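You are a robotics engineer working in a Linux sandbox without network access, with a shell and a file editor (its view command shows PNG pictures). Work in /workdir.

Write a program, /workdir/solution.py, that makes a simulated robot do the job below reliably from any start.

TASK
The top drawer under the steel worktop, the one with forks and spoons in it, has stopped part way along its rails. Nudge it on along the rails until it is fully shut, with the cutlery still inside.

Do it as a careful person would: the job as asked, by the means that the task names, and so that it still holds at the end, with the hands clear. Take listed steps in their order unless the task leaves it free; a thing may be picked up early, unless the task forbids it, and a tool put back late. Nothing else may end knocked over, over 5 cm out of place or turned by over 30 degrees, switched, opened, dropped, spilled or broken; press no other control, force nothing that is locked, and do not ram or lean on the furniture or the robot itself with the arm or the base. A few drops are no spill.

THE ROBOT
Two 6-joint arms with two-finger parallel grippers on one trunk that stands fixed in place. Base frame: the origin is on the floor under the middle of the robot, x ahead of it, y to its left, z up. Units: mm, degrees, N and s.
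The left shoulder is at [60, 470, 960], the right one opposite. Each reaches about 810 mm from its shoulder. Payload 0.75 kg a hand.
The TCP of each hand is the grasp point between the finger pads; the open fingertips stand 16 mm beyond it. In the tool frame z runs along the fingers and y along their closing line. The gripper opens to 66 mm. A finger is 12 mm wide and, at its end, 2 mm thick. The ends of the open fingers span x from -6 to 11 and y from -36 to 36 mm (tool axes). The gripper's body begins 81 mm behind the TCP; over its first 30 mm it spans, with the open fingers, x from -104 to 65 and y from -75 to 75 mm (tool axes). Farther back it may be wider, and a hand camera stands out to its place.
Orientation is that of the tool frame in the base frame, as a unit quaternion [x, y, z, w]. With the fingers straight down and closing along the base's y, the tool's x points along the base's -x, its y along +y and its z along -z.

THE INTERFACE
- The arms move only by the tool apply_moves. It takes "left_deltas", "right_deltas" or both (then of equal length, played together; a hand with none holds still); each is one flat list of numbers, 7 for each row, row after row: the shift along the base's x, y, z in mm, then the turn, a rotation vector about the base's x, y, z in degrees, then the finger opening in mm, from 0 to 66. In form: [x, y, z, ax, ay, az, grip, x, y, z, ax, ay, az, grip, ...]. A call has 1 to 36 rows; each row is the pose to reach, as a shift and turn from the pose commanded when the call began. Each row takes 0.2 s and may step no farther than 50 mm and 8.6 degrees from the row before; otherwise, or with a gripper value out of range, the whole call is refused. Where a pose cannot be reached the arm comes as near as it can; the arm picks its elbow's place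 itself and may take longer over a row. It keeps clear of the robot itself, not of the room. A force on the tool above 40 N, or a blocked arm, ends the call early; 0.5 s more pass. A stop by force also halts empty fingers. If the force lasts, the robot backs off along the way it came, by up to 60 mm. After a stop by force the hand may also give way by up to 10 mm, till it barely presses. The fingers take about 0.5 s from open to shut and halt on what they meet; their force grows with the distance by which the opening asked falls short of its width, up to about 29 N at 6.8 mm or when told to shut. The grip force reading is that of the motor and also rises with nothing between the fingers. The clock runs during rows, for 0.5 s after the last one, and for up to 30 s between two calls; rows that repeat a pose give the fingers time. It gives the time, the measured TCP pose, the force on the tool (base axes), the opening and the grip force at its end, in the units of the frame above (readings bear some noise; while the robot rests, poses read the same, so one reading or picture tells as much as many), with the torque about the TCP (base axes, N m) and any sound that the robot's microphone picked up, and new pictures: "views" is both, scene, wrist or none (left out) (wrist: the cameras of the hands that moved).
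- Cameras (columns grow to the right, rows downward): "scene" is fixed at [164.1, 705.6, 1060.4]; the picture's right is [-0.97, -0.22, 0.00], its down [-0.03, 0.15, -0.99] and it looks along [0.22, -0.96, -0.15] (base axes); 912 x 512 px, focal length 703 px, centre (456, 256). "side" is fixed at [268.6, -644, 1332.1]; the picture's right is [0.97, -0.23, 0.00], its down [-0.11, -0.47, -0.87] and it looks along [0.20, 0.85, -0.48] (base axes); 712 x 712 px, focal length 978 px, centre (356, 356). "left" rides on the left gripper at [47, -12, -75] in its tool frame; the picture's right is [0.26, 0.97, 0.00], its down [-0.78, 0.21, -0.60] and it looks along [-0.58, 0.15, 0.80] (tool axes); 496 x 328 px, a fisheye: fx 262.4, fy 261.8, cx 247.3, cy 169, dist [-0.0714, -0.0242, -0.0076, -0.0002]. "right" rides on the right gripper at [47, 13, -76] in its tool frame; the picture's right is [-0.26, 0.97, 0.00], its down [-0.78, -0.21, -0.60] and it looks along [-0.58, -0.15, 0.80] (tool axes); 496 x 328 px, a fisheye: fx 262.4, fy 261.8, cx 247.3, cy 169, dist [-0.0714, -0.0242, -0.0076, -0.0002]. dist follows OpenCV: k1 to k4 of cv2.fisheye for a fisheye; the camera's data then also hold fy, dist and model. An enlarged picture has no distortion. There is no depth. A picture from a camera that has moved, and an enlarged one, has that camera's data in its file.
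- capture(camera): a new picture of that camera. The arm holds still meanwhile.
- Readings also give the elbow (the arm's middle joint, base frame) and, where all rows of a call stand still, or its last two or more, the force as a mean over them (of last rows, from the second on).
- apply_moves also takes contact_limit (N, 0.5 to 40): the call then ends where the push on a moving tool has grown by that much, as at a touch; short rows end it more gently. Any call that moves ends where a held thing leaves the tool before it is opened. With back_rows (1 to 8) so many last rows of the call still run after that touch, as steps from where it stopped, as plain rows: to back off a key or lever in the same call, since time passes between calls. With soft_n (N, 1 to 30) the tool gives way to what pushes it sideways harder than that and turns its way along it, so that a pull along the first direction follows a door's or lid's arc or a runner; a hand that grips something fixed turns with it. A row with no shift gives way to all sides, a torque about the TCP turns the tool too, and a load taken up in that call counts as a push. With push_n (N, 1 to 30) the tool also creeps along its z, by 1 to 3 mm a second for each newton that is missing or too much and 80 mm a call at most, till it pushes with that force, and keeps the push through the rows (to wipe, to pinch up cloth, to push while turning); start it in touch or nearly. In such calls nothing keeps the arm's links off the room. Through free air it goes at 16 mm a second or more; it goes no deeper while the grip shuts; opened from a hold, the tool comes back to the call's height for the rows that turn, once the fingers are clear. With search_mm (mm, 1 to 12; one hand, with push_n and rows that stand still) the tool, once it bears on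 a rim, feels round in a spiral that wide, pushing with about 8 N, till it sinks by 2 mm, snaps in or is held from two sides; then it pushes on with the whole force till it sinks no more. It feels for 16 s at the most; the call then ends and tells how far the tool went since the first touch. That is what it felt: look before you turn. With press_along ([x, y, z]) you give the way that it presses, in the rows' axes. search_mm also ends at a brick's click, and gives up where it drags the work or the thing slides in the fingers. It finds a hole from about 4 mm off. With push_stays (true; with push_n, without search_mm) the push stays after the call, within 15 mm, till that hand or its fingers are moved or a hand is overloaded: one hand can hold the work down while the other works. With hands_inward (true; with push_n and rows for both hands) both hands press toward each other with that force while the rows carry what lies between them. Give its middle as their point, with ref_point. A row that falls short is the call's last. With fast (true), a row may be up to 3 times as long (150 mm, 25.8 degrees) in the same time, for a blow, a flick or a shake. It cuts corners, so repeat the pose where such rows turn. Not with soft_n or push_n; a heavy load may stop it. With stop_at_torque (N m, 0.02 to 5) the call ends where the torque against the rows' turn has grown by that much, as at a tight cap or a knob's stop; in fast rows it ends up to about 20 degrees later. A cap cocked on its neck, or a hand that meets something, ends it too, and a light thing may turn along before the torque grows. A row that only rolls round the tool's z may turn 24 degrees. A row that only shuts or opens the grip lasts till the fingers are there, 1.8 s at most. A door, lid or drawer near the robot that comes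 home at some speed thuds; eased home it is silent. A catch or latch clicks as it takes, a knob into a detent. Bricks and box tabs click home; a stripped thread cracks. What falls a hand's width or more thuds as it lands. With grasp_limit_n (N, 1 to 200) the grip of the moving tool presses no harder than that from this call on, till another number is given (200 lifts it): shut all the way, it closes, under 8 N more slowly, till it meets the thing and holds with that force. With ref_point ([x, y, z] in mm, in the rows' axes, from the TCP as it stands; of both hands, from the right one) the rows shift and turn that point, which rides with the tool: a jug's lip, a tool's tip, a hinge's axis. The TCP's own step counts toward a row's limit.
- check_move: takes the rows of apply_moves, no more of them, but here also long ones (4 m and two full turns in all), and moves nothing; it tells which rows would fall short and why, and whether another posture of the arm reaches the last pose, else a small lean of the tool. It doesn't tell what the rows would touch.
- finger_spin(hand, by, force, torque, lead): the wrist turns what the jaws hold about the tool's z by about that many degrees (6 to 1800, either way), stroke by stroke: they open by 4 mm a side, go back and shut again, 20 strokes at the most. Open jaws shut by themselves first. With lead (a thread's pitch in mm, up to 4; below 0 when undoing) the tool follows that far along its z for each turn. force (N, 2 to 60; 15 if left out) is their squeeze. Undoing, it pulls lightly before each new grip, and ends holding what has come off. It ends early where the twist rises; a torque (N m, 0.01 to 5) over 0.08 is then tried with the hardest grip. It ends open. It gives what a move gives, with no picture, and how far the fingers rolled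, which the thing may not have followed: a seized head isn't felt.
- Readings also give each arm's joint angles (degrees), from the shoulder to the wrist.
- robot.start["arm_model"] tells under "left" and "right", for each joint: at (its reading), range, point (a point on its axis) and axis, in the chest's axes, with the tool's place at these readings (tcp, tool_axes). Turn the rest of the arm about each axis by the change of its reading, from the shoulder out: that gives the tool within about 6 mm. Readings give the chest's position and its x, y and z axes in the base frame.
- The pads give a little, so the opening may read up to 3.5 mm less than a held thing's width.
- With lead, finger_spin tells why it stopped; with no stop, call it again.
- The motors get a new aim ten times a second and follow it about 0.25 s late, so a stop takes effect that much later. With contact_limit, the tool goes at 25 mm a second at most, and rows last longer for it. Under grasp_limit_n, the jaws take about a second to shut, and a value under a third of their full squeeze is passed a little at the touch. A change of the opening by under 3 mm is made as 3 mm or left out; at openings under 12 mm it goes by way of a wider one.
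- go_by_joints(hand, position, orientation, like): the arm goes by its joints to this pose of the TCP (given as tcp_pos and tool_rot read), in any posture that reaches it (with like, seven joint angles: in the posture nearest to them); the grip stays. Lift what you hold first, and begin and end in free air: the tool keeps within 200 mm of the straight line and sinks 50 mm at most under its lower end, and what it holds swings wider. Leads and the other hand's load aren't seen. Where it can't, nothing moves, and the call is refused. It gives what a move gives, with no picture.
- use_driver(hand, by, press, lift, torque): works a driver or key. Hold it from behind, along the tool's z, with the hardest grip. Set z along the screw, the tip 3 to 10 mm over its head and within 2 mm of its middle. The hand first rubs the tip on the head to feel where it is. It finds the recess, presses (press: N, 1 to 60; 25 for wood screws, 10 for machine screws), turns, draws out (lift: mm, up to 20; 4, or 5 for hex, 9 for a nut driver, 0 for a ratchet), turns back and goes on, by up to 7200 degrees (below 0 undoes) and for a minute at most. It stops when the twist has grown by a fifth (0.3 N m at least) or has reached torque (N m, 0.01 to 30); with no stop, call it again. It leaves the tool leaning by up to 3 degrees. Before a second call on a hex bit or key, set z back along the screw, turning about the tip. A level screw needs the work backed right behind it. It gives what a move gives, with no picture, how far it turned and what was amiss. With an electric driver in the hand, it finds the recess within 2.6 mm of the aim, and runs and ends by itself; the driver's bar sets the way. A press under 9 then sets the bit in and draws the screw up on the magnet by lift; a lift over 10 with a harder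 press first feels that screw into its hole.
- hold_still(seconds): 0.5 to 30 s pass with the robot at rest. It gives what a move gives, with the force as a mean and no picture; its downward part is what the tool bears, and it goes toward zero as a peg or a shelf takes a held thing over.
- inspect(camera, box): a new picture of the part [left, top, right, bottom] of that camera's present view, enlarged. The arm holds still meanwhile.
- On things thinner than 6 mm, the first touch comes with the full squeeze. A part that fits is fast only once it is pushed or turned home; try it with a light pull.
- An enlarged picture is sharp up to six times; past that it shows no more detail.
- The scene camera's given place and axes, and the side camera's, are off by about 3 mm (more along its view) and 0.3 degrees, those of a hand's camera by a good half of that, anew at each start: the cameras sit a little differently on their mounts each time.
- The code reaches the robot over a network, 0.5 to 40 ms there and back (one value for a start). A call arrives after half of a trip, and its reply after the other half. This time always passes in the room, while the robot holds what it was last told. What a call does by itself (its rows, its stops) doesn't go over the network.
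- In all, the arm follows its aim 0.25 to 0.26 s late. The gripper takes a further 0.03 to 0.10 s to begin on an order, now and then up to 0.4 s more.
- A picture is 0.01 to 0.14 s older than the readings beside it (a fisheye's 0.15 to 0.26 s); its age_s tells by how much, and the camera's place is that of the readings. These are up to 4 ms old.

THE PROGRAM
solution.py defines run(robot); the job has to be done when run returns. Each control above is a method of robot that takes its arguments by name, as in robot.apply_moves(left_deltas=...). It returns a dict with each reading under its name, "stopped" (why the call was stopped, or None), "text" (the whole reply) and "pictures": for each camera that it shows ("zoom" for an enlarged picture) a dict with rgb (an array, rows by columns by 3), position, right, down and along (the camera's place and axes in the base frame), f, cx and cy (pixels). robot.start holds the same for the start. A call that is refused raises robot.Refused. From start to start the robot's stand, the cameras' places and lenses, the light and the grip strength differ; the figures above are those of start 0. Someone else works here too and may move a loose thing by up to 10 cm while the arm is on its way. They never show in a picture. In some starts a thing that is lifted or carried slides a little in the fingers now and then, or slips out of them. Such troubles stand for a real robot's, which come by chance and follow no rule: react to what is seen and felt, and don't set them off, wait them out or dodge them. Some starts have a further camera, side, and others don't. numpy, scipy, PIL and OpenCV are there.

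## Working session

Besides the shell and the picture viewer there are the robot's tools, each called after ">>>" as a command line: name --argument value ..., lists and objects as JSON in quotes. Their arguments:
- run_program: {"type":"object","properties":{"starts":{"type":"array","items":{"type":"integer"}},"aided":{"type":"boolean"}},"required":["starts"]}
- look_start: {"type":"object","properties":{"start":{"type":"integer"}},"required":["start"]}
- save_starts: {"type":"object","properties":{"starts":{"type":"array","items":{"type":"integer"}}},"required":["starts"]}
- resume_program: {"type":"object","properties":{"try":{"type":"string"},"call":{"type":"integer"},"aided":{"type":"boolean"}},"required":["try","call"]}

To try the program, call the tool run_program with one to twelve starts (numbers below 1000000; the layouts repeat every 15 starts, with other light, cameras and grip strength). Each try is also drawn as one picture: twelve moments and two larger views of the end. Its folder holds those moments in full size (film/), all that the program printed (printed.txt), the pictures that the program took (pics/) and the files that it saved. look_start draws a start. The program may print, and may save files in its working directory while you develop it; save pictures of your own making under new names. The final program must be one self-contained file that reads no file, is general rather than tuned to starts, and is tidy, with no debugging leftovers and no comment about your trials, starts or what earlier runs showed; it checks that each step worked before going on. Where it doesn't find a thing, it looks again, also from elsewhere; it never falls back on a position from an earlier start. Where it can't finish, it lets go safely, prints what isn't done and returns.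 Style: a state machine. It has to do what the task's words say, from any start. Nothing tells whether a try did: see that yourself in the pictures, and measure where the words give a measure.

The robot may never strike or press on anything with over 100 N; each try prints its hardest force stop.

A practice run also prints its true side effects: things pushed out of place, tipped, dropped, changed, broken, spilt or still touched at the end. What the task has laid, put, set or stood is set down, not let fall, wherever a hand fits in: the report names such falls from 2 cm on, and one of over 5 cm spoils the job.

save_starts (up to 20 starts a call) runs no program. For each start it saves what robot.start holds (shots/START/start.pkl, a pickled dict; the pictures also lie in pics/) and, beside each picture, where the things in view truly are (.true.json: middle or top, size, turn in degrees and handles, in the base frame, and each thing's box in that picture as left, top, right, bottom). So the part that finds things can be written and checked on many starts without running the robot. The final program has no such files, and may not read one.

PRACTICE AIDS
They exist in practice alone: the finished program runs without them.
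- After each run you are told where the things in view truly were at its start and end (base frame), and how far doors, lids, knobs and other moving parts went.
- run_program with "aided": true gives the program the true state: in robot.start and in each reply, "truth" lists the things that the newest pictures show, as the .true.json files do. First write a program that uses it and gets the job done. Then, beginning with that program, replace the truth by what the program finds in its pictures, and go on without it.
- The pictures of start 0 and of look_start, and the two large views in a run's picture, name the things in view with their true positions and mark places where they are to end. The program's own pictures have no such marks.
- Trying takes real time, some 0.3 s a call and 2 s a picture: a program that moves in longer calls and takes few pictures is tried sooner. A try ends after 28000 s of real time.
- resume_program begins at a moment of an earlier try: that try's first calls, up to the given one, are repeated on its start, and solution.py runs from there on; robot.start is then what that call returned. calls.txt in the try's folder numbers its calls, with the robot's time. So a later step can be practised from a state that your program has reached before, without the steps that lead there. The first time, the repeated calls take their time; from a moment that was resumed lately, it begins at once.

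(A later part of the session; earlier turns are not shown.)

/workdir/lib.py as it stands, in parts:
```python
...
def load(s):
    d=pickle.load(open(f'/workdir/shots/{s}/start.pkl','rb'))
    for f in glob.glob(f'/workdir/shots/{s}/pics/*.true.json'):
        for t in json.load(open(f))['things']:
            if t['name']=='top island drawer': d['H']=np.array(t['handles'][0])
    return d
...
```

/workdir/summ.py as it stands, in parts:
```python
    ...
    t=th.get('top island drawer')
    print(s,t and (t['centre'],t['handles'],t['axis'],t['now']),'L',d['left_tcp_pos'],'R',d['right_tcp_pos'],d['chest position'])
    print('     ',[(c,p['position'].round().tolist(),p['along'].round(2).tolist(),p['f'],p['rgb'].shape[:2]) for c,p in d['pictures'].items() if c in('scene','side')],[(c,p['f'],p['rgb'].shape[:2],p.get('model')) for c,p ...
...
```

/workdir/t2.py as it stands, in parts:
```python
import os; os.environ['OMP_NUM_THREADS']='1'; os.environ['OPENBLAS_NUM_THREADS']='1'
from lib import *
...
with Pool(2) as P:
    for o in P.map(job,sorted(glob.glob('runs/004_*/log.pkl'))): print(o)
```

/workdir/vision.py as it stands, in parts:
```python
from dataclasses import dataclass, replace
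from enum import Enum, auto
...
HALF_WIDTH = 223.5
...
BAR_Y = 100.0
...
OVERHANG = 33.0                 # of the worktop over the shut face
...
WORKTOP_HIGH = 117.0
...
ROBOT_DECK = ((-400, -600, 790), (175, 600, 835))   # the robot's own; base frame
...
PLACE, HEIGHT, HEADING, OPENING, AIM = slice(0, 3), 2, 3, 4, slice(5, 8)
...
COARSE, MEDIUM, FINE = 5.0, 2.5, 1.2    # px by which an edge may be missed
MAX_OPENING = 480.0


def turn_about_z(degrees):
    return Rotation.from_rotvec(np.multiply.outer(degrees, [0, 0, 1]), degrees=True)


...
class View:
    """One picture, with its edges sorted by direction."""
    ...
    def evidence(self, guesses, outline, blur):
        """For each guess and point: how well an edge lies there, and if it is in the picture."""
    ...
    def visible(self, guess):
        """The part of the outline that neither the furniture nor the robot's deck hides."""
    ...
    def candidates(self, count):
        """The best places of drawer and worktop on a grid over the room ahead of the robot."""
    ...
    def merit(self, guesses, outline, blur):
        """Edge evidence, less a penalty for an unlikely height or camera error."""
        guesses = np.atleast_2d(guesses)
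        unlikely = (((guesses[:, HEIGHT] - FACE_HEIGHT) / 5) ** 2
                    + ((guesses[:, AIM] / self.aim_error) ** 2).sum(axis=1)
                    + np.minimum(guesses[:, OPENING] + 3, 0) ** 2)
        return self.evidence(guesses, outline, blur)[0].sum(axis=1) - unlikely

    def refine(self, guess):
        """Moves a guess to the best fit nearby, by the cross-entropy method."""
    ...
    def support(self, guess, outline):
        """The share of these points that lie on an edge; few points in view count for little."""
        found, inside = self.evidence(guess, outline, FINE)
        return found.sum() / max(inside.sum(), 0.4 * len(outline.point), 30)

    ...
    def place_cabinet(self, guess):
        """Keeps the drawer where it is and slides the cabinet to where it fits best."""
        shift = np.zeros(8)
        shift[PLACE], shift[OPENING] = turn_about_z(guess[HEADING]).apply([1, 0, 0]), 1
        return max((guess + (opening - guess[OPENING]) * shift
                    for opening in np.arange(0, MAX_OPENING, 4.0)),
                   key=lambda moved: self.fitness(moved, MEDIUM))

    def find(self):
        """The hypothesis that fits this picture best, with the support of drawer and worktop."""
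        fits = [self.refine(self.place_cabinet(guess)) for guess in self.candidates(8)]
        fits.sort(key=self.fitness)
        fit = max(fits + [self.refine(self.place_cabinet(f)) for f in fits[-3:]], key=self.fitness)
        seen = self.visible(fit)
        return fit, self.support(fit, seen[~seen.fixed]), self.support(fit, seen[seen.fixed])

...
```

View /workdir/v/a.png

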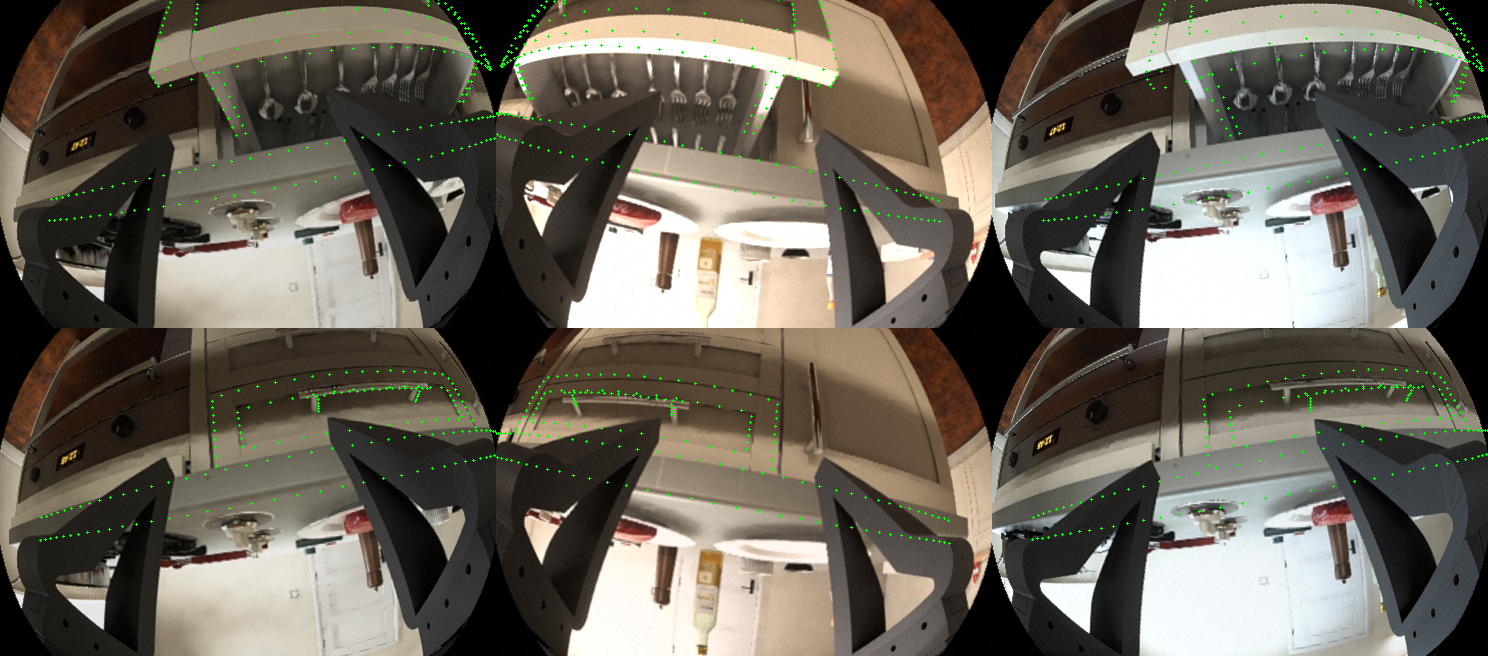

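```bash
cd /workdir; python3 - <<'E'
s=open('vision.py').read()
a=s.index('    def find(self):')
s=s[:a]+'''    def trusted(self, fit):
        """The fit, if both the drawer and the worktop show where it has them; else None."""
        seen = self.visible(fit)
        enough = (self.support(fit, seen[~seen.fixed]) >= DRAWER_SUPPORT
                  and self.support(fit, seen[seen.fixed]) >= WORKTOP_SUPPORT)
        return fit if enough else None

    def find(self):
        """Searches the whole picture for the drawer."""
        fits = [self.refine(self.place_cabinet(guess)) for guess in self.candidates(8)]
        fits.sort(key=self.fitness)
        fits += [self.refine(self.place_cabinet(fit)) for fit in fits[-3:]]
        return self.trusted(max(fits, key=self.fitness))

    def find_near(self, expected):
        """Searches round the expected place, as far as this camera may be off."""
        spread = [6, 6, 3, 1, 20] + [self.aim_error] * 3
        guesses = np.random.default_rng(0).normal(expected, spread, (6000, 8))
        order = np.argsort(-self.merit(guesses, self.visible(expected), COARSE))
        return self.trusted(max(map(self.refine, guesses[order[:12]]), key=self.fitness))

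    def follow(self, earlier):
        """Measures the opening anew, where this camera has already placed the cabinet."""
        def agreement(guess):
            seen = self.visible(guess)
            found, inside = self.evidence(guess, seen[seen.own], FINE)
            return found.sum() - CHANCE_SUPPORT * inside.sum()

        openings = np.arange(-10, earlier[OPENING] + 120)
        guesses = np.tile(earlier, (len(openings), 1))
        guesses[:, OPENING] = openings
        fit = max(guesses, key=agreement)
        seen = self.visible(fit)
        return fit if self.support(fit, seen[seen.own]) >= DRAWER_SUPPORT else None


def consensus(fits, opening_within):
    """The mean of the fits that agree, if they are the majority; else None."""
    fits = np.array([fit for fit in fits if fit is not None])
    if len(fits) == 0:
        return None
    apart = np.abs(fits - fits[:, None])[..., :OPENING + 1]
    agree = (apart <= [35, 40, 25, 8, opening_within]).all(axis=2)
    group = agree[agree.sum(axis=1).argmax()]
    return fits[group].mean(axis=0) if 2 * group.sum() > len(fits) else None
'''
s=s.replace('''MAX_OPENING = 480.0
''','''MAX_OPENING = 480.0
DRAWER_SUPPORT = 0.46           # least share of the outline that has to lie on edges
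WORKTOP_SUPPORT = 0.2
CHANCE_SUPPORT = 0.25           # the share that clutter alone gives
''').replace('from dataclasses import dataclass, replace','from dataclasses import dataclass')
open('vision.py','w').write(s)
E
cat > head.py <<'E'
"""Nudges the cutlery drawer under the steel worktop shut.

The drawer is found by fitting its outline, and the worktop's, to the edges in
the pictures. One hand then pushes on its front with closed fingertips, eases
it home and withdraws, and the cameras measure whether it is shut.
"""
E
cat > motion.py <<'E'


# ---------------------------------------------------------------------------
# Moving (mm, degrees, N, s). "Gap" is how far the fingertips stand before
# the plane of the shut face, along the rails.
# ---------------------------------------------------------------------------
SIDES = {"left": 1, "right": -1}
FINGERS_DOWN = Rotation.from_quat([0, 1, 0, 0])
FINGERTIP = np.array([0.0, 0.0, 16.0])  # in the tool frame
CLOSED, OPEN = 0.0, 66.0
ROW_TIME, ROW_TURN, MAX_ROWS = 0.2, 6.0, 34
FREE_SPEED, PUSH_SPEED, CREEP_SPEED = 120.0, 25.0, 10.0
ON_COURSE = 25.0                # how far the soft arm may rest from its command

LANE_Y = (BAR_Y + HALF_WIDTH) / 2       # between the handle and the front's end
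HOVER = WORKTOP_HIGH + 40       # fingertips over the face's middle, in transit
STANDOFF = 38.0                 # before the face, where the hand goes down
LEAST_ENTRY_GAP = OVERHANG + 80
RETREAT_GAP = 200.0
STEEP, FLAT = 22.0, 65.0        # the fingers' lean from the vertical
STROKE, SEAT_STEP = 45.0, 2.0
SEAT_GAP, LAST_GAP = 28.0, -35.0        # the stretch in which the end stop is felt for
TOUCH_LIMITS = (20.0, 28.0, 36.0)       # for a stroke: the first, and after each stop
LIGHT_PRESS, FIRM_PRESS = 6.0, 25.0     # at the stop: after the catch's click, and without it
SHUT_WITHIN = 7.0               # what the cameras can tell from fully shut
HAND_ROOM = 190.0               # sideways between the two hands
LOOKOUTS = ((270, 110, 1070), (235, 150, 1050), (330, 130, 1070))   # y toward the hand's side
MAX_ATTEMPTS = 4


class Arm:
    """One arm, with the pose that it was last told and its latest readings."""

    def __init__(self, robot, name):
        self.robot, self.name, self.side = robot, name, SIDES[name]
        self.reply = robot.start
        self.command = self.pose()
        self.sounds = ""

    def pose(self):
        return (np.array(self.reply[f"{self.name}_tcp_pos"], float),
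                Rotation.from_quat(self.reply[f"{self.name}_tool_rot"]))

    def tip(self):
        position, rotation = self.pose()
        return position + rotation.apply(FINGERTIP)

    def force(self):
        return np.array(self.reply.get(f"{self.name}_mean force", self.reply[f"{self.name}_force"]))

    def rows(self, poses, grip):
        origin, frame = self.command
        rows = [[*(position - origin), *(rotation * frame.inv()).as_rotvec(degrees=True), grip]
                for position, rotation in poses]
        return {f"{self.name}_deltas": np.ravel(rows).tolist()}

    def reaches(self, poses):
        return "fall short" not in self.robot.check_move(**self.rows(poses, CLOSED))["text"]

    def move(self, goal, speed, grip=CLOSED, **limits):
        """Goes straight to a pose, and tells whether it got there without a stop."""
        origin, frame = self.command
        shift, turn = goal[0] - origin, (goal[1] * frame.inv()).as_rotvec(degrees=True)
        count = int(np.ceil(max(np.linalg.norm(shift) / (speed * ROW_TIME),
                                np.linalg.norm(turn) / ROW_TURN, 1)))
        path = [(origin + share * shift, Rotation.from_rotvec(share * turn, degrees=True) * frame)
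                for share in np.arange(1, count + 1) / count]
        for first in range(0, count, MAX_ROWS):
            part = path[first:first + MAX_ROWS]
            self.reply = self.robot.apply_moves(**self.rows(part + part[-1:], grip), **limits)
            self.sounds += str(self.reply.get("heard") or "")
            if self.reply["stopped"]:
                self.command = self.pose()
                return False
            self.command = part[-1]
        return np.linalg.norm(self.pose()[0] - goal[0]) < ON_COURSE


class Lane:
    """The line along the rails on which one hand's fingertips push."""

    def __init__(self, drawer, side):
        self.heading = turn_about_z(drawer[HEADING])
        self.inward = self.heading.apply([1.0, 0.0, 0.0])
        self.end = drawer[PLACE] + self.heading.apply([0.0, side * LANE_Y, 0.0])
        self.entry = max(drawer[OPENING] + STANDOFF, LEAST_ENTRY_GAP)

    def gap(self, tip):
        return (self.end - tip) @ self.inward

    def pose(self, gap, height=0.0):
        """The fingers are steep beside the robot's deck, and flat under the worktop."""
        tip = self.end - gap * self.inward + [0, 0, height]
        lean = min(np.interp(gap, [OVERHANG + 40, OVERHANG + 160], [FLAT, STEEP]),
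                   np.interp(tip[0] - ROBOT_DECK[1][0], [130, 230], [STEEP, FLAT]))
        rotation = self.heading * Rotation.from_euler("y", -lean, degrees=True) * FINGERS_DOWN
        return tip - rotation.apply(FINGERTIP), rotation


# ---------------------------------------------------------------------------
# The job: each state does one step, checks it, and names the next state.
# ---------------------------------------------------------------------------
class State(Enum):
    LOOK = auto()
    LOOK_AGAIN = auto()
    PLAN = auto()
    APPROACH = auto()
    LOWER = auto()
    NUDGE = auto()
    SEAT = auto()
    WITHDRAW = auto()
    CHECK = auto()
    DONE = auto()
    FAILED = auto()


class Job:
    def __init__(self, robot):
        self.robot = robot
        self.arms = [Arm(robot, name) for name in SIDES]
        self.cameras = [name for name in ("scene", "side") if name in robot.start["pictures"]]
        self.lookouts = list(LOOKOUTS)
        self.fits = {}          # the drawer as each fixed camera sees it
        self.drawer = None      # and as they see it together
        self.arm = self.lane = None
        self.attempts = 0
        self.drag = 0.0         # the force read while hand and drawer glide
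        self.lowered = self.seated = False
        self.trouble = ""

    def run(self):
        steps = {State.LOOK: self.look, State.LOOK_AGAIN: self.look_again, State.PLAN: self.plan,
                 State.APPROACH: self.approach, State.LOWER: self.lower, State.NUDGE: self.nudge,
                 State.SEAT: self.seat, State.WITHDRAW: self.withdraw, State.CHECK: self.check}
        state = State.LOOK
        while state in steps:
            try:
                state = steps[state]()
            except self.robot.Refused as refusal:
                can_withdraw = self.lowered and state is not State.WITHDRAW
                state = self.setback(f"a call was refused: {refusal}",
                                     State.WITHDRAW if can_withdraw else State.FAILED)
        if state is State.DONE:
            print("Done: the drawer is shut and the hands are clear.")
        else:
            print(f"Not done: the drawer is not known to be shut ({self.trouble}).")

    def setback(self, trouble, then):
        self.trouble = trouble
        print(f"Setback: {trouble}.")
        return then

    def view(self, camera):
        picture = self.robot.capture(camera=camera)["pictures"][camera]
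        return View(picture, on_hand=camera in SIDES)

    def follow(self):
        return [self.view(camera).follow(fit) for camera, fit in self.fits.items()
                if fit is not None]

    def gap(self):
        return self.lane.gap(self.arm.tip())

    def push(self):
        return -self.arm.force() @ self.lane.inward

    def clicked(self):
        return "click" in self.arm.sounds

    def adopt(self, fits):
        """Takes the drawer's place from the fits, and forgets those that are at odds with it."""
        self.drawer = consensus(fits, opening_within=20)
        if self.drawer is None:
            return self.setback("the pictures don't show the drawer clearly", State.LOOK_AGAIN)
        self.fits = {camera: fit for camera, fit in self.fits.items()
                     if consensus([fit, self.drawer], opening_within=20) is not None}
        print(f"The drawer is open by {self.drawer[OPENING]:.0f} mm; its face belongs at "
              f"{self.drawer[PLACE].round().tolist()}, heading {self.drawer[HEADING]:.1f}.")
        return State.PLAN

    def look(self):
        self.fits = {camera: View(self.robot.start["pictures"][camera], on_hand=False).find()
                     for camera in self.cameras}
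        return self.adopt(self.fits.values())

    def look_again(self):
        """Lifts the hands to another place and looks with their cameras too."""
        if not self.lookouts:
            return State.FAILED
        lookout = np.array(self.lookouts.pop(0), float)
        for arm in sorted(self.arms, key=lambda arm: arm.side * arm.pose()[0][1]):
            if not arm.move((lookout * [1, arm.side, 1], FINGERS_DOWN), FREE_SPEED, OPEN):
                return self.setback("a hand didn't reach its lookout", State.LOOK_AGAIN)
        self.fits = {camera: self.view(camera).find() for camera in self.cameras}
        return self.adopt([*self.fits.values(), *(self.view(hand).find() for hand in SIDES)])

    def plan(self):
        """Picks a hand that reaches, the one away from the scene camera if it can."""
        self.attempts += 1
        if self.attempts > MAX_ATTEMPTS:
            return State.FAILED
        camera_y = self.robot.start["pictures"]["scene"]["position"][1]
        far, near = sorted(self.arms, key=lambda arm: arm.side * camera_y)
        for arm, idle in ((far, near), (near, far)):
            lane = Lane(self.drawer, arm.side)
            stroke = [lane.pose(gap) for gap in np.linspace(lane.entry, LAST_GAP, 8)]
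            if self.make_room(idle, lane) and arm.reaches([lane.pose(lane.entry, HOVER), *stroke]):
                self.arm, self.lane, self.seated, arm.sounds = arm, lane, False, ""
                return State.APPROACH
        return self.setback("neither hand reaches the drawer's front", State.LOOK_AGAIN)

    @staticmethod
    def make_room(idle, lane):
        position, rotation = idle.command
        lack = HAND_ROOM - idle.side * (position[1] - lane.pose(lane.entry)[0][1])
        return lack <= 0 or idle.move((position + [0, idle.side * lack, 0], rotation),
                                      FREE_SPEED, OPEN)

    def approach(self):
        """Goes over the space before the drawer, and sees that the drawer hasn't moved."""
        if not self.arm.move(self.lane.pose(self.lane.entry, HOVER), FREE_SPEED):
            return self.setback("the hand didn't get over the drawer's front", State.LOOK_AGAIN)
        now = consensus(self.follow(), opening_within=10)
        if now is not None and abs(now[OPENING] - self.drawer[OPENING]) > 12:
            self.drawer[OPENING] = now[OPENING]
            return self.setback("the drawer has moved", State.PLAN)
        return State.LOWER

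    def lower(self):
        self.lowered = True
        entry = self.lane.pose(self.lane.entry)
        if self.arm.move(entry, PUSH_SPEED, contact_limit=TOUCH_LIMITS[0]):
            return State.NUDGE
        # The joints' friction can pass for a touch; a real one stops the hand again.
        if self.arm.move(entry, CREEP_SPEED, contact_limit=TOUCH_LIMITS[0]):
            return State.NUDGE
        self.lowered = not self.arm.move(self.lane.pose(self.lane.entry, HOVER), FREE_SPEED)
        return self.setback("the hand met something on its way down",
                            State.WITHDRAW if self.lowered else State.LOOK_AGAIN)

    def nudge(self):
        """Pushes the drawer along, stroke by stroke, until it is nearly home."""
        gap, stops = self.lane.entry, 0
        while gap > SEAT_GAP and not self.clicked():
            gap = max(gap - STROKE, SEAT_GAP)
            if self.arm.move(self.lane.pose(gap), CREEP_SPEED if stops else PUSH_SPEED,
                             contact_limit=TOUCH_LIMITS[stops]):
                self.drag, stops = self.push(), 0
                continue
            gap, stops = self.gap(), stops + 1
            if stops == len(TOUCH_LIMITS):
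                return self.setback(f"the push is blocked {gap:.0f} mm short", State.WITHDRAW)
        return State.SEAT

    def seat(self):
        """Eases on until the front no longer gives way."""
        position, rotation = self.arm.command
        begin = self.lane.gap(position + rotation.apply(FINGERTIP))
        for gap in np.arange(begin - SEAT_STEP, LAST_GAP, -SEAT_STEP):
            before = self.gap()
            blocked = not self.arm.move(self.lane.pose(gap), CREEP_SPEED)
            stalled = before - self.gap() < SEAT_STEP / 2
            press = self.push() - self.drag
            if blocked or (stalled and press > (LIGHT_PRESS if self.clicked() else FIRM_PRESS)):
                self.seated = True
                print(f"The {self.arm.name} hand feels the stop, "
                      f"{'after' if self.clicked() else 'without'} a click.")
                return State.WITHDRAW
        return self.setback("no end stop was felt", State.WITHDRAW)

    def withdraw(self):
        """Backs out along the rails, then rises clear of the furniture."""
        out = min(max(self.gap() + STANDOFF, LEAST_ENTRY_GAP), self.lane.entry)
        away = max(out, RETREAT_GAP)
        for pose, grip in ((self.lane.pose(out), CLOSED), (self.lane.pose(away, HOVER), CLOSED),
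                           (self.lane.pose(away, HOVER), OPEN)):
            if not (self.arm.move(pose, FREE_SPEED, grip) or self.arm.move(pose, PUSH_SPEED, grip)):
                return self.setback("the hand can't withdraw", State.FAILED)
        self.lowered = False
        return State.CHECK

    def check(self):
        """Measures the opening with the hand away; the hand's camera settles a doubt."""
        fits = self.follow()
        now = consensus(fits, opening_within=10)
        if now is None:
            expected = np.array([*self.drawer[:OPENING], 0, 0, 0, 0])
            fits.append(self.view(self.arm.name).find_near(expected))
            now = consensus(fits, opening_within=10)
        if now is None:
            return self.setback("the pictures don't show whether it is shut", State.LOOK_AGAIN)
        self.drawer[OPENING] = now[OPENING]
        print(f"The cameras measure an opening of {now[OPENING]:.1f} mm.")
        if now[OPENING] > SHUT_WITHIN:
            return self.setback(f"it is still open by {now[OPENING]:.0f} mm", State.PLAN)
        return State.DONE if self.seated else State.LOOK_AGAIN


def run(robot):
    Job(robot).run()
E
cat head.py vision.py motion.py > solution.py; python3 -c "import solution"; wc solution.py
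```

```text
  590  3227 28512 solution.py
```

>>> run_program --starts '[1,13,100]'

```text
start 1: the program ran to its end; ended at 40 s after 24 calls; force stops 0; side effects: none; picture: runs/005_start1/film.png
truly, at the start (base frame, mm): top island drawer middle [540.0, -13.0, 775.0], slid to 200.0 (shut 0.0, open 475.0); right burner knob middle [585.0, -225.0, 926.0], turned to 0.0 degrees (shut 0.0, open 180.0); fork middle [480.0, 137.0, 767.0], turned -2.0 degrees; fork middle [484.0, 97.0, 767.0], turned -1.0 degrees; fork middle [488.0, 57.0, 767.0], turned 0.0 degrees; fork middle [492.0, 17.0, 767.0], turned 1.0 degrees; spoon middle [485.0, -153.0, 765.0], turned -1.0 degrees; spoon middle [485.0, -98.0, 765.0], turned 0.0 degrees; spoon middle [485.0, -43.0, 765.0], turned 1.0 degrees; serving plate middle [660.0, 285.0, 922.0], turned -90.0 degrees; peppered tuna plate middle [665.0, -15.0, 922.0], turned -70.0 degrees; tuna steak middle [671.0, -15.0, 928.0]; left burner knob middle [705.0, -225.0, 926.0], turned to 0.0 degrees (shut 0.0, open 180.0); oven mode dial middle [530.0, -399.0, 726.0], turned to 0.0 degrees (shut 0.0, open 270.0); burner grate middle [643.0, -437.0, 920.0], turned -89.0 degrees; drip bowl middle [643.0, -437.0, 893.0], turned -90.0 degrees
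truly, at the end (base frame, mm): top island drawer middle [740.0, -13.0, 775.0], slid to -0.0 (shut 0.0, open 475.0); right burner knob middle [585.0, -225.0, 926.0], turned to 0.0 degrees (shut 0.0, open 180.0); serving plate middle [660.0, 285.0, 922.0], turned -90.0 degrees; peppered tuna plate middle [665.0, -15.0, 922.0], turned -70.0 degrees; tuna steak middle [671.0, -15.0, 928.0]; left burner knob middle [705.0, -225.0, 926.0], turned to 0.0 degrees (shut 0.0, open 180.0); fork middle [685.0, 137.0, 767.0], turned -2.0 degrees; fork middle [689.0, 97.0, 767.0], turned -1.0 degrees; oven mode dial middle [530.0, -399.0, 726.0], turned to 0.0 degrees (shut 0.0, open 270.0); burner grate middle [643.0, -437.0, 920.0], turned -89.0 degrees; fork middle [693.0, 57.0, 767.0], turned 0.0 degrees; drip bowl middle [643.0, -437.0, 893.0], turned -90.0 degrees
truly, parts that move: top island drawer slides from 0 (shut) to 475 (open) mm: 200 at the start, 0 to 200 on the way, -0 at the end; right burner knob turns from 0 (shut) to 180 (open) degrees: 0 at the start, 0 to 0 on the way, 0 at the end; left burner knob turns from 0 (shut) to 180 (open) degrees: 0 at the start, 0 to 0 on the way, 0 at the end; oven mode dial turns from 0 (shut) to 270 (open) degrees: 0 at the start, 0 to 0 on the way, 0 at the end; pan cupboard door turns from 0 (shut) to 108 (open) degrees: 0 at the start, 0 to 0 on the way, 0 at the end; second island drawer slides from 0 (shut) to 475 (open) mm: 0 at the start, 0 to 0 on the way, 0 at the end
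The drawer is open by 200 mm; its face belongs at [535.0, -13.0, 790.0], heading -0.2.
The left hand feels the stop, after a click.
The cameras measure an opening of -0.5 mm.
Done: the drawer is shut and the hands are clear.

start 13: the program ran to its end; ended at 56 s after 39 calls; force stops 0; side effects: none; picture: runs/005_start13/film.png
truly, at the start (base frame, mm): top island drawer middle [540.0, 37.0, 775.0], slid to 200.0 (shut 0.0, open 475.0); fork middle [480.0, 187.0, 767.0], turned -2.0 degrees; fork middle [484.0, 147.0, 767.0], turned -1.0 degrees; fork middle [488.0, 107.0, 767.0], turned 0.0 degrees; fork middle [492.0, 67.0, 767.0], turned 1.0 degrees; serving plate middle [660.0, 335.0, 922.0], turned -90.0 degrees; right burner knob middle [585.0, -175.0, 926.0], turned to 0.0 degrees (shut 0.0, open 180.0); spoon middle [485.0, 7.0, 765.0], turned 1.0 degrees; peppered tuna plate middle [665.0, 35.0, 922.0], turned -70.0 degrees; tuna steak middle [671.0, 35.0, 928.0]; spoon middle [485.0, -103.0, 765.0], turned -1.0 degrees; spoon middle [485.0, -48.0, 765.0], turned 0.0 degrees
truly, at the end (base frame, mm): top island drawer middle [740.0, 37.0, 775.0], slid to -0.0 (shut 0.0, open 475.0); right burner knob middle [585.0, -175.0, 926.0], turned to 0.0 degrees (shut 0.0, open 180.0); serving plate middle [660.0, 335.0, 922.0], turned -90.0 degrees; peppered tuna plate middle [665.0, 35.0, 922.0], turned -70.0 degrees; tuna steak middle [671.0, 35.0, 928.0]; left burner knob middle [705.0, -175.0, 926.0], turned to 0.0 degrees (shut 0.0, open 180.0); oven mode dial middle [530.0, -349.0, 726.0], turned to 0.0 degrees (shut 0.0, open 270.0); burner grate middle [643.0, -387.0, 920.0], turned -89.0 degrees; fork middle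 [687.0, 187.0, 767.0], turned -2.0 degrees; drip bowl middle [643.0, -387.0, 893.0], turned -90.0 degrees; fork middle [691.0, 147.0, 767.0], turned -1.0 degrees; spoon middle [692.0, -103.0, 765.0], turned -1.0 degrees; fork middle [695.0, 107.0, 767.0], turned 0.0 degrees
truly, parts that move: top island drawer slides from 0 (shut) to 475 (open) mm: 200 at the start, 0 to 200 on the way, -0 at the end; right burner knob turns from 0 (shut) to 180 (open) degrees: 0 at the start, 0 to 0 on the way, 0 at the end; oven mode dial turns from 0 (shut) to 270 (open) degrees: 0 at the start, 0 to 0 on the way, 0 at the end; left burner knob turns from 0 (shut) to 180 (open) degrees: 0 at the start, 0 to 0 on the way, 0 at the end; second island drawer slides from 0 (shut) to 475 (open) mm: 0 at the start, 0 to 0 on the way, 0 at the end; pilot igniter button slides from 0 (shut) to 5 (open) mm: -0 at the start, -0 to -0 on the way, -0 at the end
The drawer is open by 199 mm; its face belongs at [532.0, 40.0, 792.0], heading 0.1.
The right hand feels the stop, after a click.
The cameras measure an opening of -0.5 mm.
Done: the drawer is shut and the hands are clear.

start 100: the program ran to its end; ended at 52 s after 34 calls; force stops 0; side effects: none; picture: runs/005_start100/film.png
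truly, at the start (base frame, mm): top island drawer middle [540.0, -13.0, 775.0], slid to 200.0 (shut 0.0, open 475.0); right burner knob middle [585.0, -225.0, 926.0], turned to 0.0 degrees (shut 0.0, open 180.0); spoon middle [485.0, -153.0, 765.0], turned -1.0 degrees; spoon middle [485.0, -98.0, 765.0], turned 0.0 degrees; spoon middle [485.0, -43.0, 765.0], turned 1.0 degrees; fork middle [492.0, 17.0, 767.0], turned 1.0 degrees; fork middle [484.0, 97.0, 767.0], turned -1.0 degrees; fork middle [480.0, 137.0, 767.0], turned -2.0 degrees; fork middle [488.0, 57.0, 767.0], turned 0.0 degrees; peppered tuna plate middle [665.0, -15.0, 922.0], turned -70.0 degrees; tuna steak middle [671.0, -15.0, 928.0]; left burner knob middle [705.0, -225.0, 926.0], turned to 0.0 degrees (shut 0.0, open 180.0); oven mode dial middle [530.0, -399.0, 726.0], turned to 0.0 degrees (shut 0.0, open 270.0); burner grate middle [643.0, -437.0, 920.0], turned -89.0 degrees; chopstick middle [718.0, -81.0, 759.0], turned 1.0 degrees; drip bowl middle [643.0, -437.0, 893.0], turned -90.0 degrees
truly, at the end (base frame, mm): top island drawer middle [740.0, -13.0, 775.0], slid to -0.0 (shut 0.0, open 475.0); right burner knob middle [585.0, -225.0, 926.0], turned to 0.0 degrees (shut 0.0, open 180.0); peppered tuna plate middle [665.0, -15.0, 922.0], turned -70.0 degrees; tuna steak middle [671.0, -15.0, 928.0]; left burner knob middle [705.0, -225.0, 926.0], turned to 0.0 degrees (shut 0.0, open 180.0); serving plate middle [660.0, 285.0, 922.0], turned -90.0 degrees; oven mode dial middle [530.0, -399.0, 726.0], turned to 0.0 degrees (shut 0.0, open 270.0); burner grate middle [643.0, -437.0, 920.0], turned -89.0 degrees; drip bowl middle [643.0, -437.0, 893.0], turned -90.0 degrees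; spoon middle [695.0, -153.0, 765.0], turned -1.0 degrees; spoon middle [695.0, -98.0, 765.0], turned 0.0 degrees; pilot igniter button middle [792.0, -225.0, 923.0], slid to -0.0 (shut 0.0, open 5.0); spoon middle [695.0, -43.0, 765.0], turned 1.0 degrees; fork middle [690.0, 137.0, 767.0], turned -2.0 degrees; fork middle [695.0, 97.0, 767.0], turned -1.0 degrees; fork middle [702.0, 17.0, 767.0], turned 1.0 degrees
truly, parts that move: top island drawer slides from 0 (shut) to 475 (open) mm: 200 at the start, 0 to 200 on the way, -0 at the end; right burner knob turns from 0 (shut) to 180 (open) degrees: 0 at the start, 0 to 0 on the way, 0 at the end; left burner knob turns from 0 (shut) to 180 (open) degrees: 0 at the start, 0 to 0 on the way, 0 at the end; oven mode dial turns from 0 (shut) to 270 (open) degrees: 0 at the start, 0 to 0 on the way, 0 at the end; second island drawer slides from 0 (shut) to 475 (open) mm: 0 at the start, 0 to 0 on the way, 0 at the end; pilot igniter button slides from 0 (shut) to 5 (open) mm: -0 at the start, -0 to -0 on the way, -0 at the end
The drawer is open by 200 mm; its face belongs at [536.0, -15.0, 792.0], heading -0.3.
The left hand feels the stop, after a click.
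The cameras measure an opening of 0.0 mm.
Done: the drawer is shut and the hands are clear.
```

View /workdir/runs/005_start13/film.png

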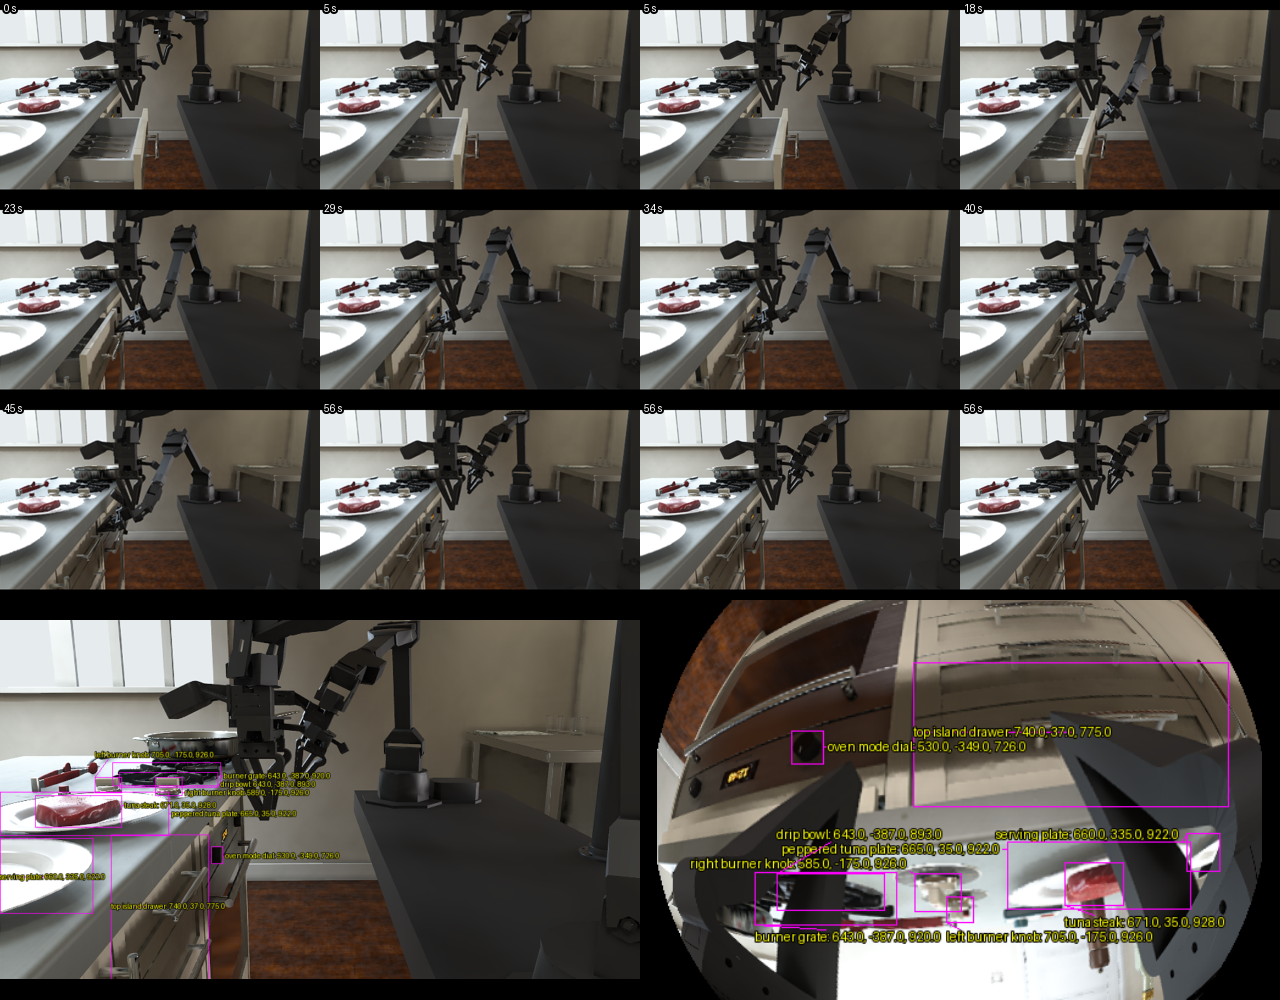

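```bash
cd /workdir; cp solution.py good_v1.py; cat > t3.py <<'E'
import os; os.environ['OMP_NUM_THREADS']='1'; os.environ['OPENBLAS_NUM_THREADS']='1'
from lib import *
import solution as V, sys, time
from multiprocessing import Pool
cv2.setNumThreads(1)
def job(fn):
    H,log=pickle.load(open(fn,'rb')); out=fn.split('/')[1].ljust(16)
    fm=lambda g,now:' None' if g is None else '%+5.0f'%(g[4]-now)
    for c in('side','scene'):
        f=V.View(log[0][2][c],False).find(); out+='  '+c
        if f is None: out+=' not found          '; continue
        for tag,now,P in log[1:]: out+=fm(V.View(P[c],False).follow(f),now)
    out+='  wrist'
    for tag,now,P in log[2:]:
        c='left' if 'left' in P else 'right'
        out+=fm(V.View(P[c],True).find_near(np.array([*f[:4],0,0,0,0])),now)
    out+='  fresh'
    for c in('scene','side'):
        for i in(2,4): out+=fm(V.View(log[i][2][c],False).find(),log[i][1])
    return out
with Pool(2) as P:
    for o in P.map(job,sorted(glob.glob('runs/004_*/log.pkl'))): print(o)
E
python3 t3.py
```

```text
004_start0        side None   -1   -2   -2  scene   +3   +1   -1   -1  wrist   -1   -2   -1  fresh   -2   -0   -1   -2
004_start11       side   +0   -1   -1   -2  scene   -3   -1   -1   -1  wrist   -0   -4   -1  fresh   -1 None   -1 None
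004_start13       side   -1   -2   -1   -2  scene   -1   +0   +1   +1  wrist   +1   -1   +1  fresh   -0   +1   -2 None
004_start14       side   -1 None None None  scene   +2   +1   +1   +1  wrist   +0   -0   -1  fresh   +0   +0 None None
004_start15       side   -1   -1   -2   -2  scene   +1   -2   -2   -3  wrist   -5   -0   +0  fresh   -2 None  +20 None
004_start2        side   +0 None None None  scene   +2   +0   +1   +1  wrist   -1   -1   -1  fresh   +0   +1 None None
004_start3        side   -1   -2   -2   -1  scene   -3   -4   -2   -3  wrist   -6   +0   -1  fresh   -3   -2   -4   -1
004_start4        side   +0   -1   -1   -1  scene   +1   -2   -1   -2  wrist   -4   -1   -2  fresh   -4   +1  +28 None
004_start456789   side   -1   -2   -2   -2  scene   +2   +1   +1   +1  wrist   -0   +1   +0  fresh None None   -1   -2
004_start6        side   -1   -1   -1   -1  scene   +1   -1   -1   -2  wrist   -1   -0   +1  fresh   -1   -2   -2   -2
004_start7        side   +1   -0   -1   -1  scene   +1   +1   +1   +1  wrist   +1   -0   -0  fresh None  +33   -1 None
004_start9        side not found            scene   +0   -2   -2   -1  wrist   -1   -1   -1  fresh   -3   -1 None None
```

```bash
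cd /workdir; python3 - <<'E'
s=open('motion.py').read()
s=s.replace('''    def pose(self, gap, height=0.0):
        """The fingers are steep beside the robot's deck, and flat under the worktop."""
        tip = self.end - gap * self.inward + [0, 0, height]
        lean = min(np.interp(gap, [OVERHANG + 40, OVERHANG + 160], [FLAT, STEEP]),
                   np.interp(tip[0] - ROBOT_DECK[1][0], [130, 230], [STEEP, FLAT]))
''','''    def pose(self, gap, height=0.0, lean=None):
        """The fingers are steep beside the robot's deck, and flat under the worktop."""
        tip = self.end - gap * self.inward + [0, 0, height]
        if lean is None:
            lean = min(np.interp(gap, [OVERHANG + 40, OVERHANG + 160], [FLAT, STEEP]),
                       np.interp(tip[0] - ROBOT_DECK[1][0], [130, 230], [STEEP, FLAT]))
''')
s=s.replace('RETREAT_GAP = 200.0\n','RETREAT_GAP, RETREAT_LEAN = 200.0, 35.0   # from here the hand\'s camera sees the shut front\n')
s=s.replace('28.0, -35.0','28.0, -45.0')
s=s.replace('''        away = max(out, RETREAT_GAP)
        for pose, grip in ((self.lane.pose(out), CLOSED), (self.lane.pose(away, HOVER), CLOSED),
                           (self.lane.pose(away, HOVER), OPEN)):
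''','''        away = self.lane.pose(max(out, RETREAT_GAP), HOVER, RETREAT_LEAN)
        for pose, grip in ((self.lane.pose(out), CLOSED), (away, CLOSED), (away, OPEN)):
''')
open('motion.py','w').write(s)
from lib import *
modes={11:'noside',987654:'noside',5:'blind',6:'blind',19:'blind',8:'half',16:'stops',17:'deaf'}
M={load(s)['left_tcp_pos'][0]:m for s,m in modes.items()}
open('harness.py','w').write('''

MODES=%r
def run(robot):
    global TOUCH_LIMITS, SEAT_GAP
    mode=MODES[min(MODES,key=lambda k:abs(k-robot.start['left_tcp_pos'][0]))]; print('MODE',mode)
    log=open('moves.txt','w'); mv=Arm.move
    def move(self,goal,speed,grip=CLOSED,**k):
        ok=mv(self,goal,speed,grip,**k)
        print(self.name[0],self.reply['clock'],goal[0].round(),(self.pose()[0]-goal[0]).round(1),self.force().round(),ok,k,self.reply['stopped'] or '',self.reply.get('heard',''),file=log,flush=True)
        return ok
    Arm.move=move
    job=Job(robot)
    if mode=='noside': job.cameras=['scene']
    if mode=='blind': job.cameras=[]
    if mode=='stops': TOUCH_LIMITS=(7.0,20.0,28.0)
    if mode=='deaf': job.clicked=lambda:False
    if mode=='half':
        SEAT_GAP=80; seat=job.seat
        def once():
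            global SEAT_GAP
            if SEAT_GAP==80:
                SEAT_GAP=28; return State.WITHDRAW
            return seat()
        job.seat=once
    job.run()
'''%M)
E
cat head.py vision.py motion.py harness.py > solution.py; python3 -c "import solution"
```

```text
(no output)
```

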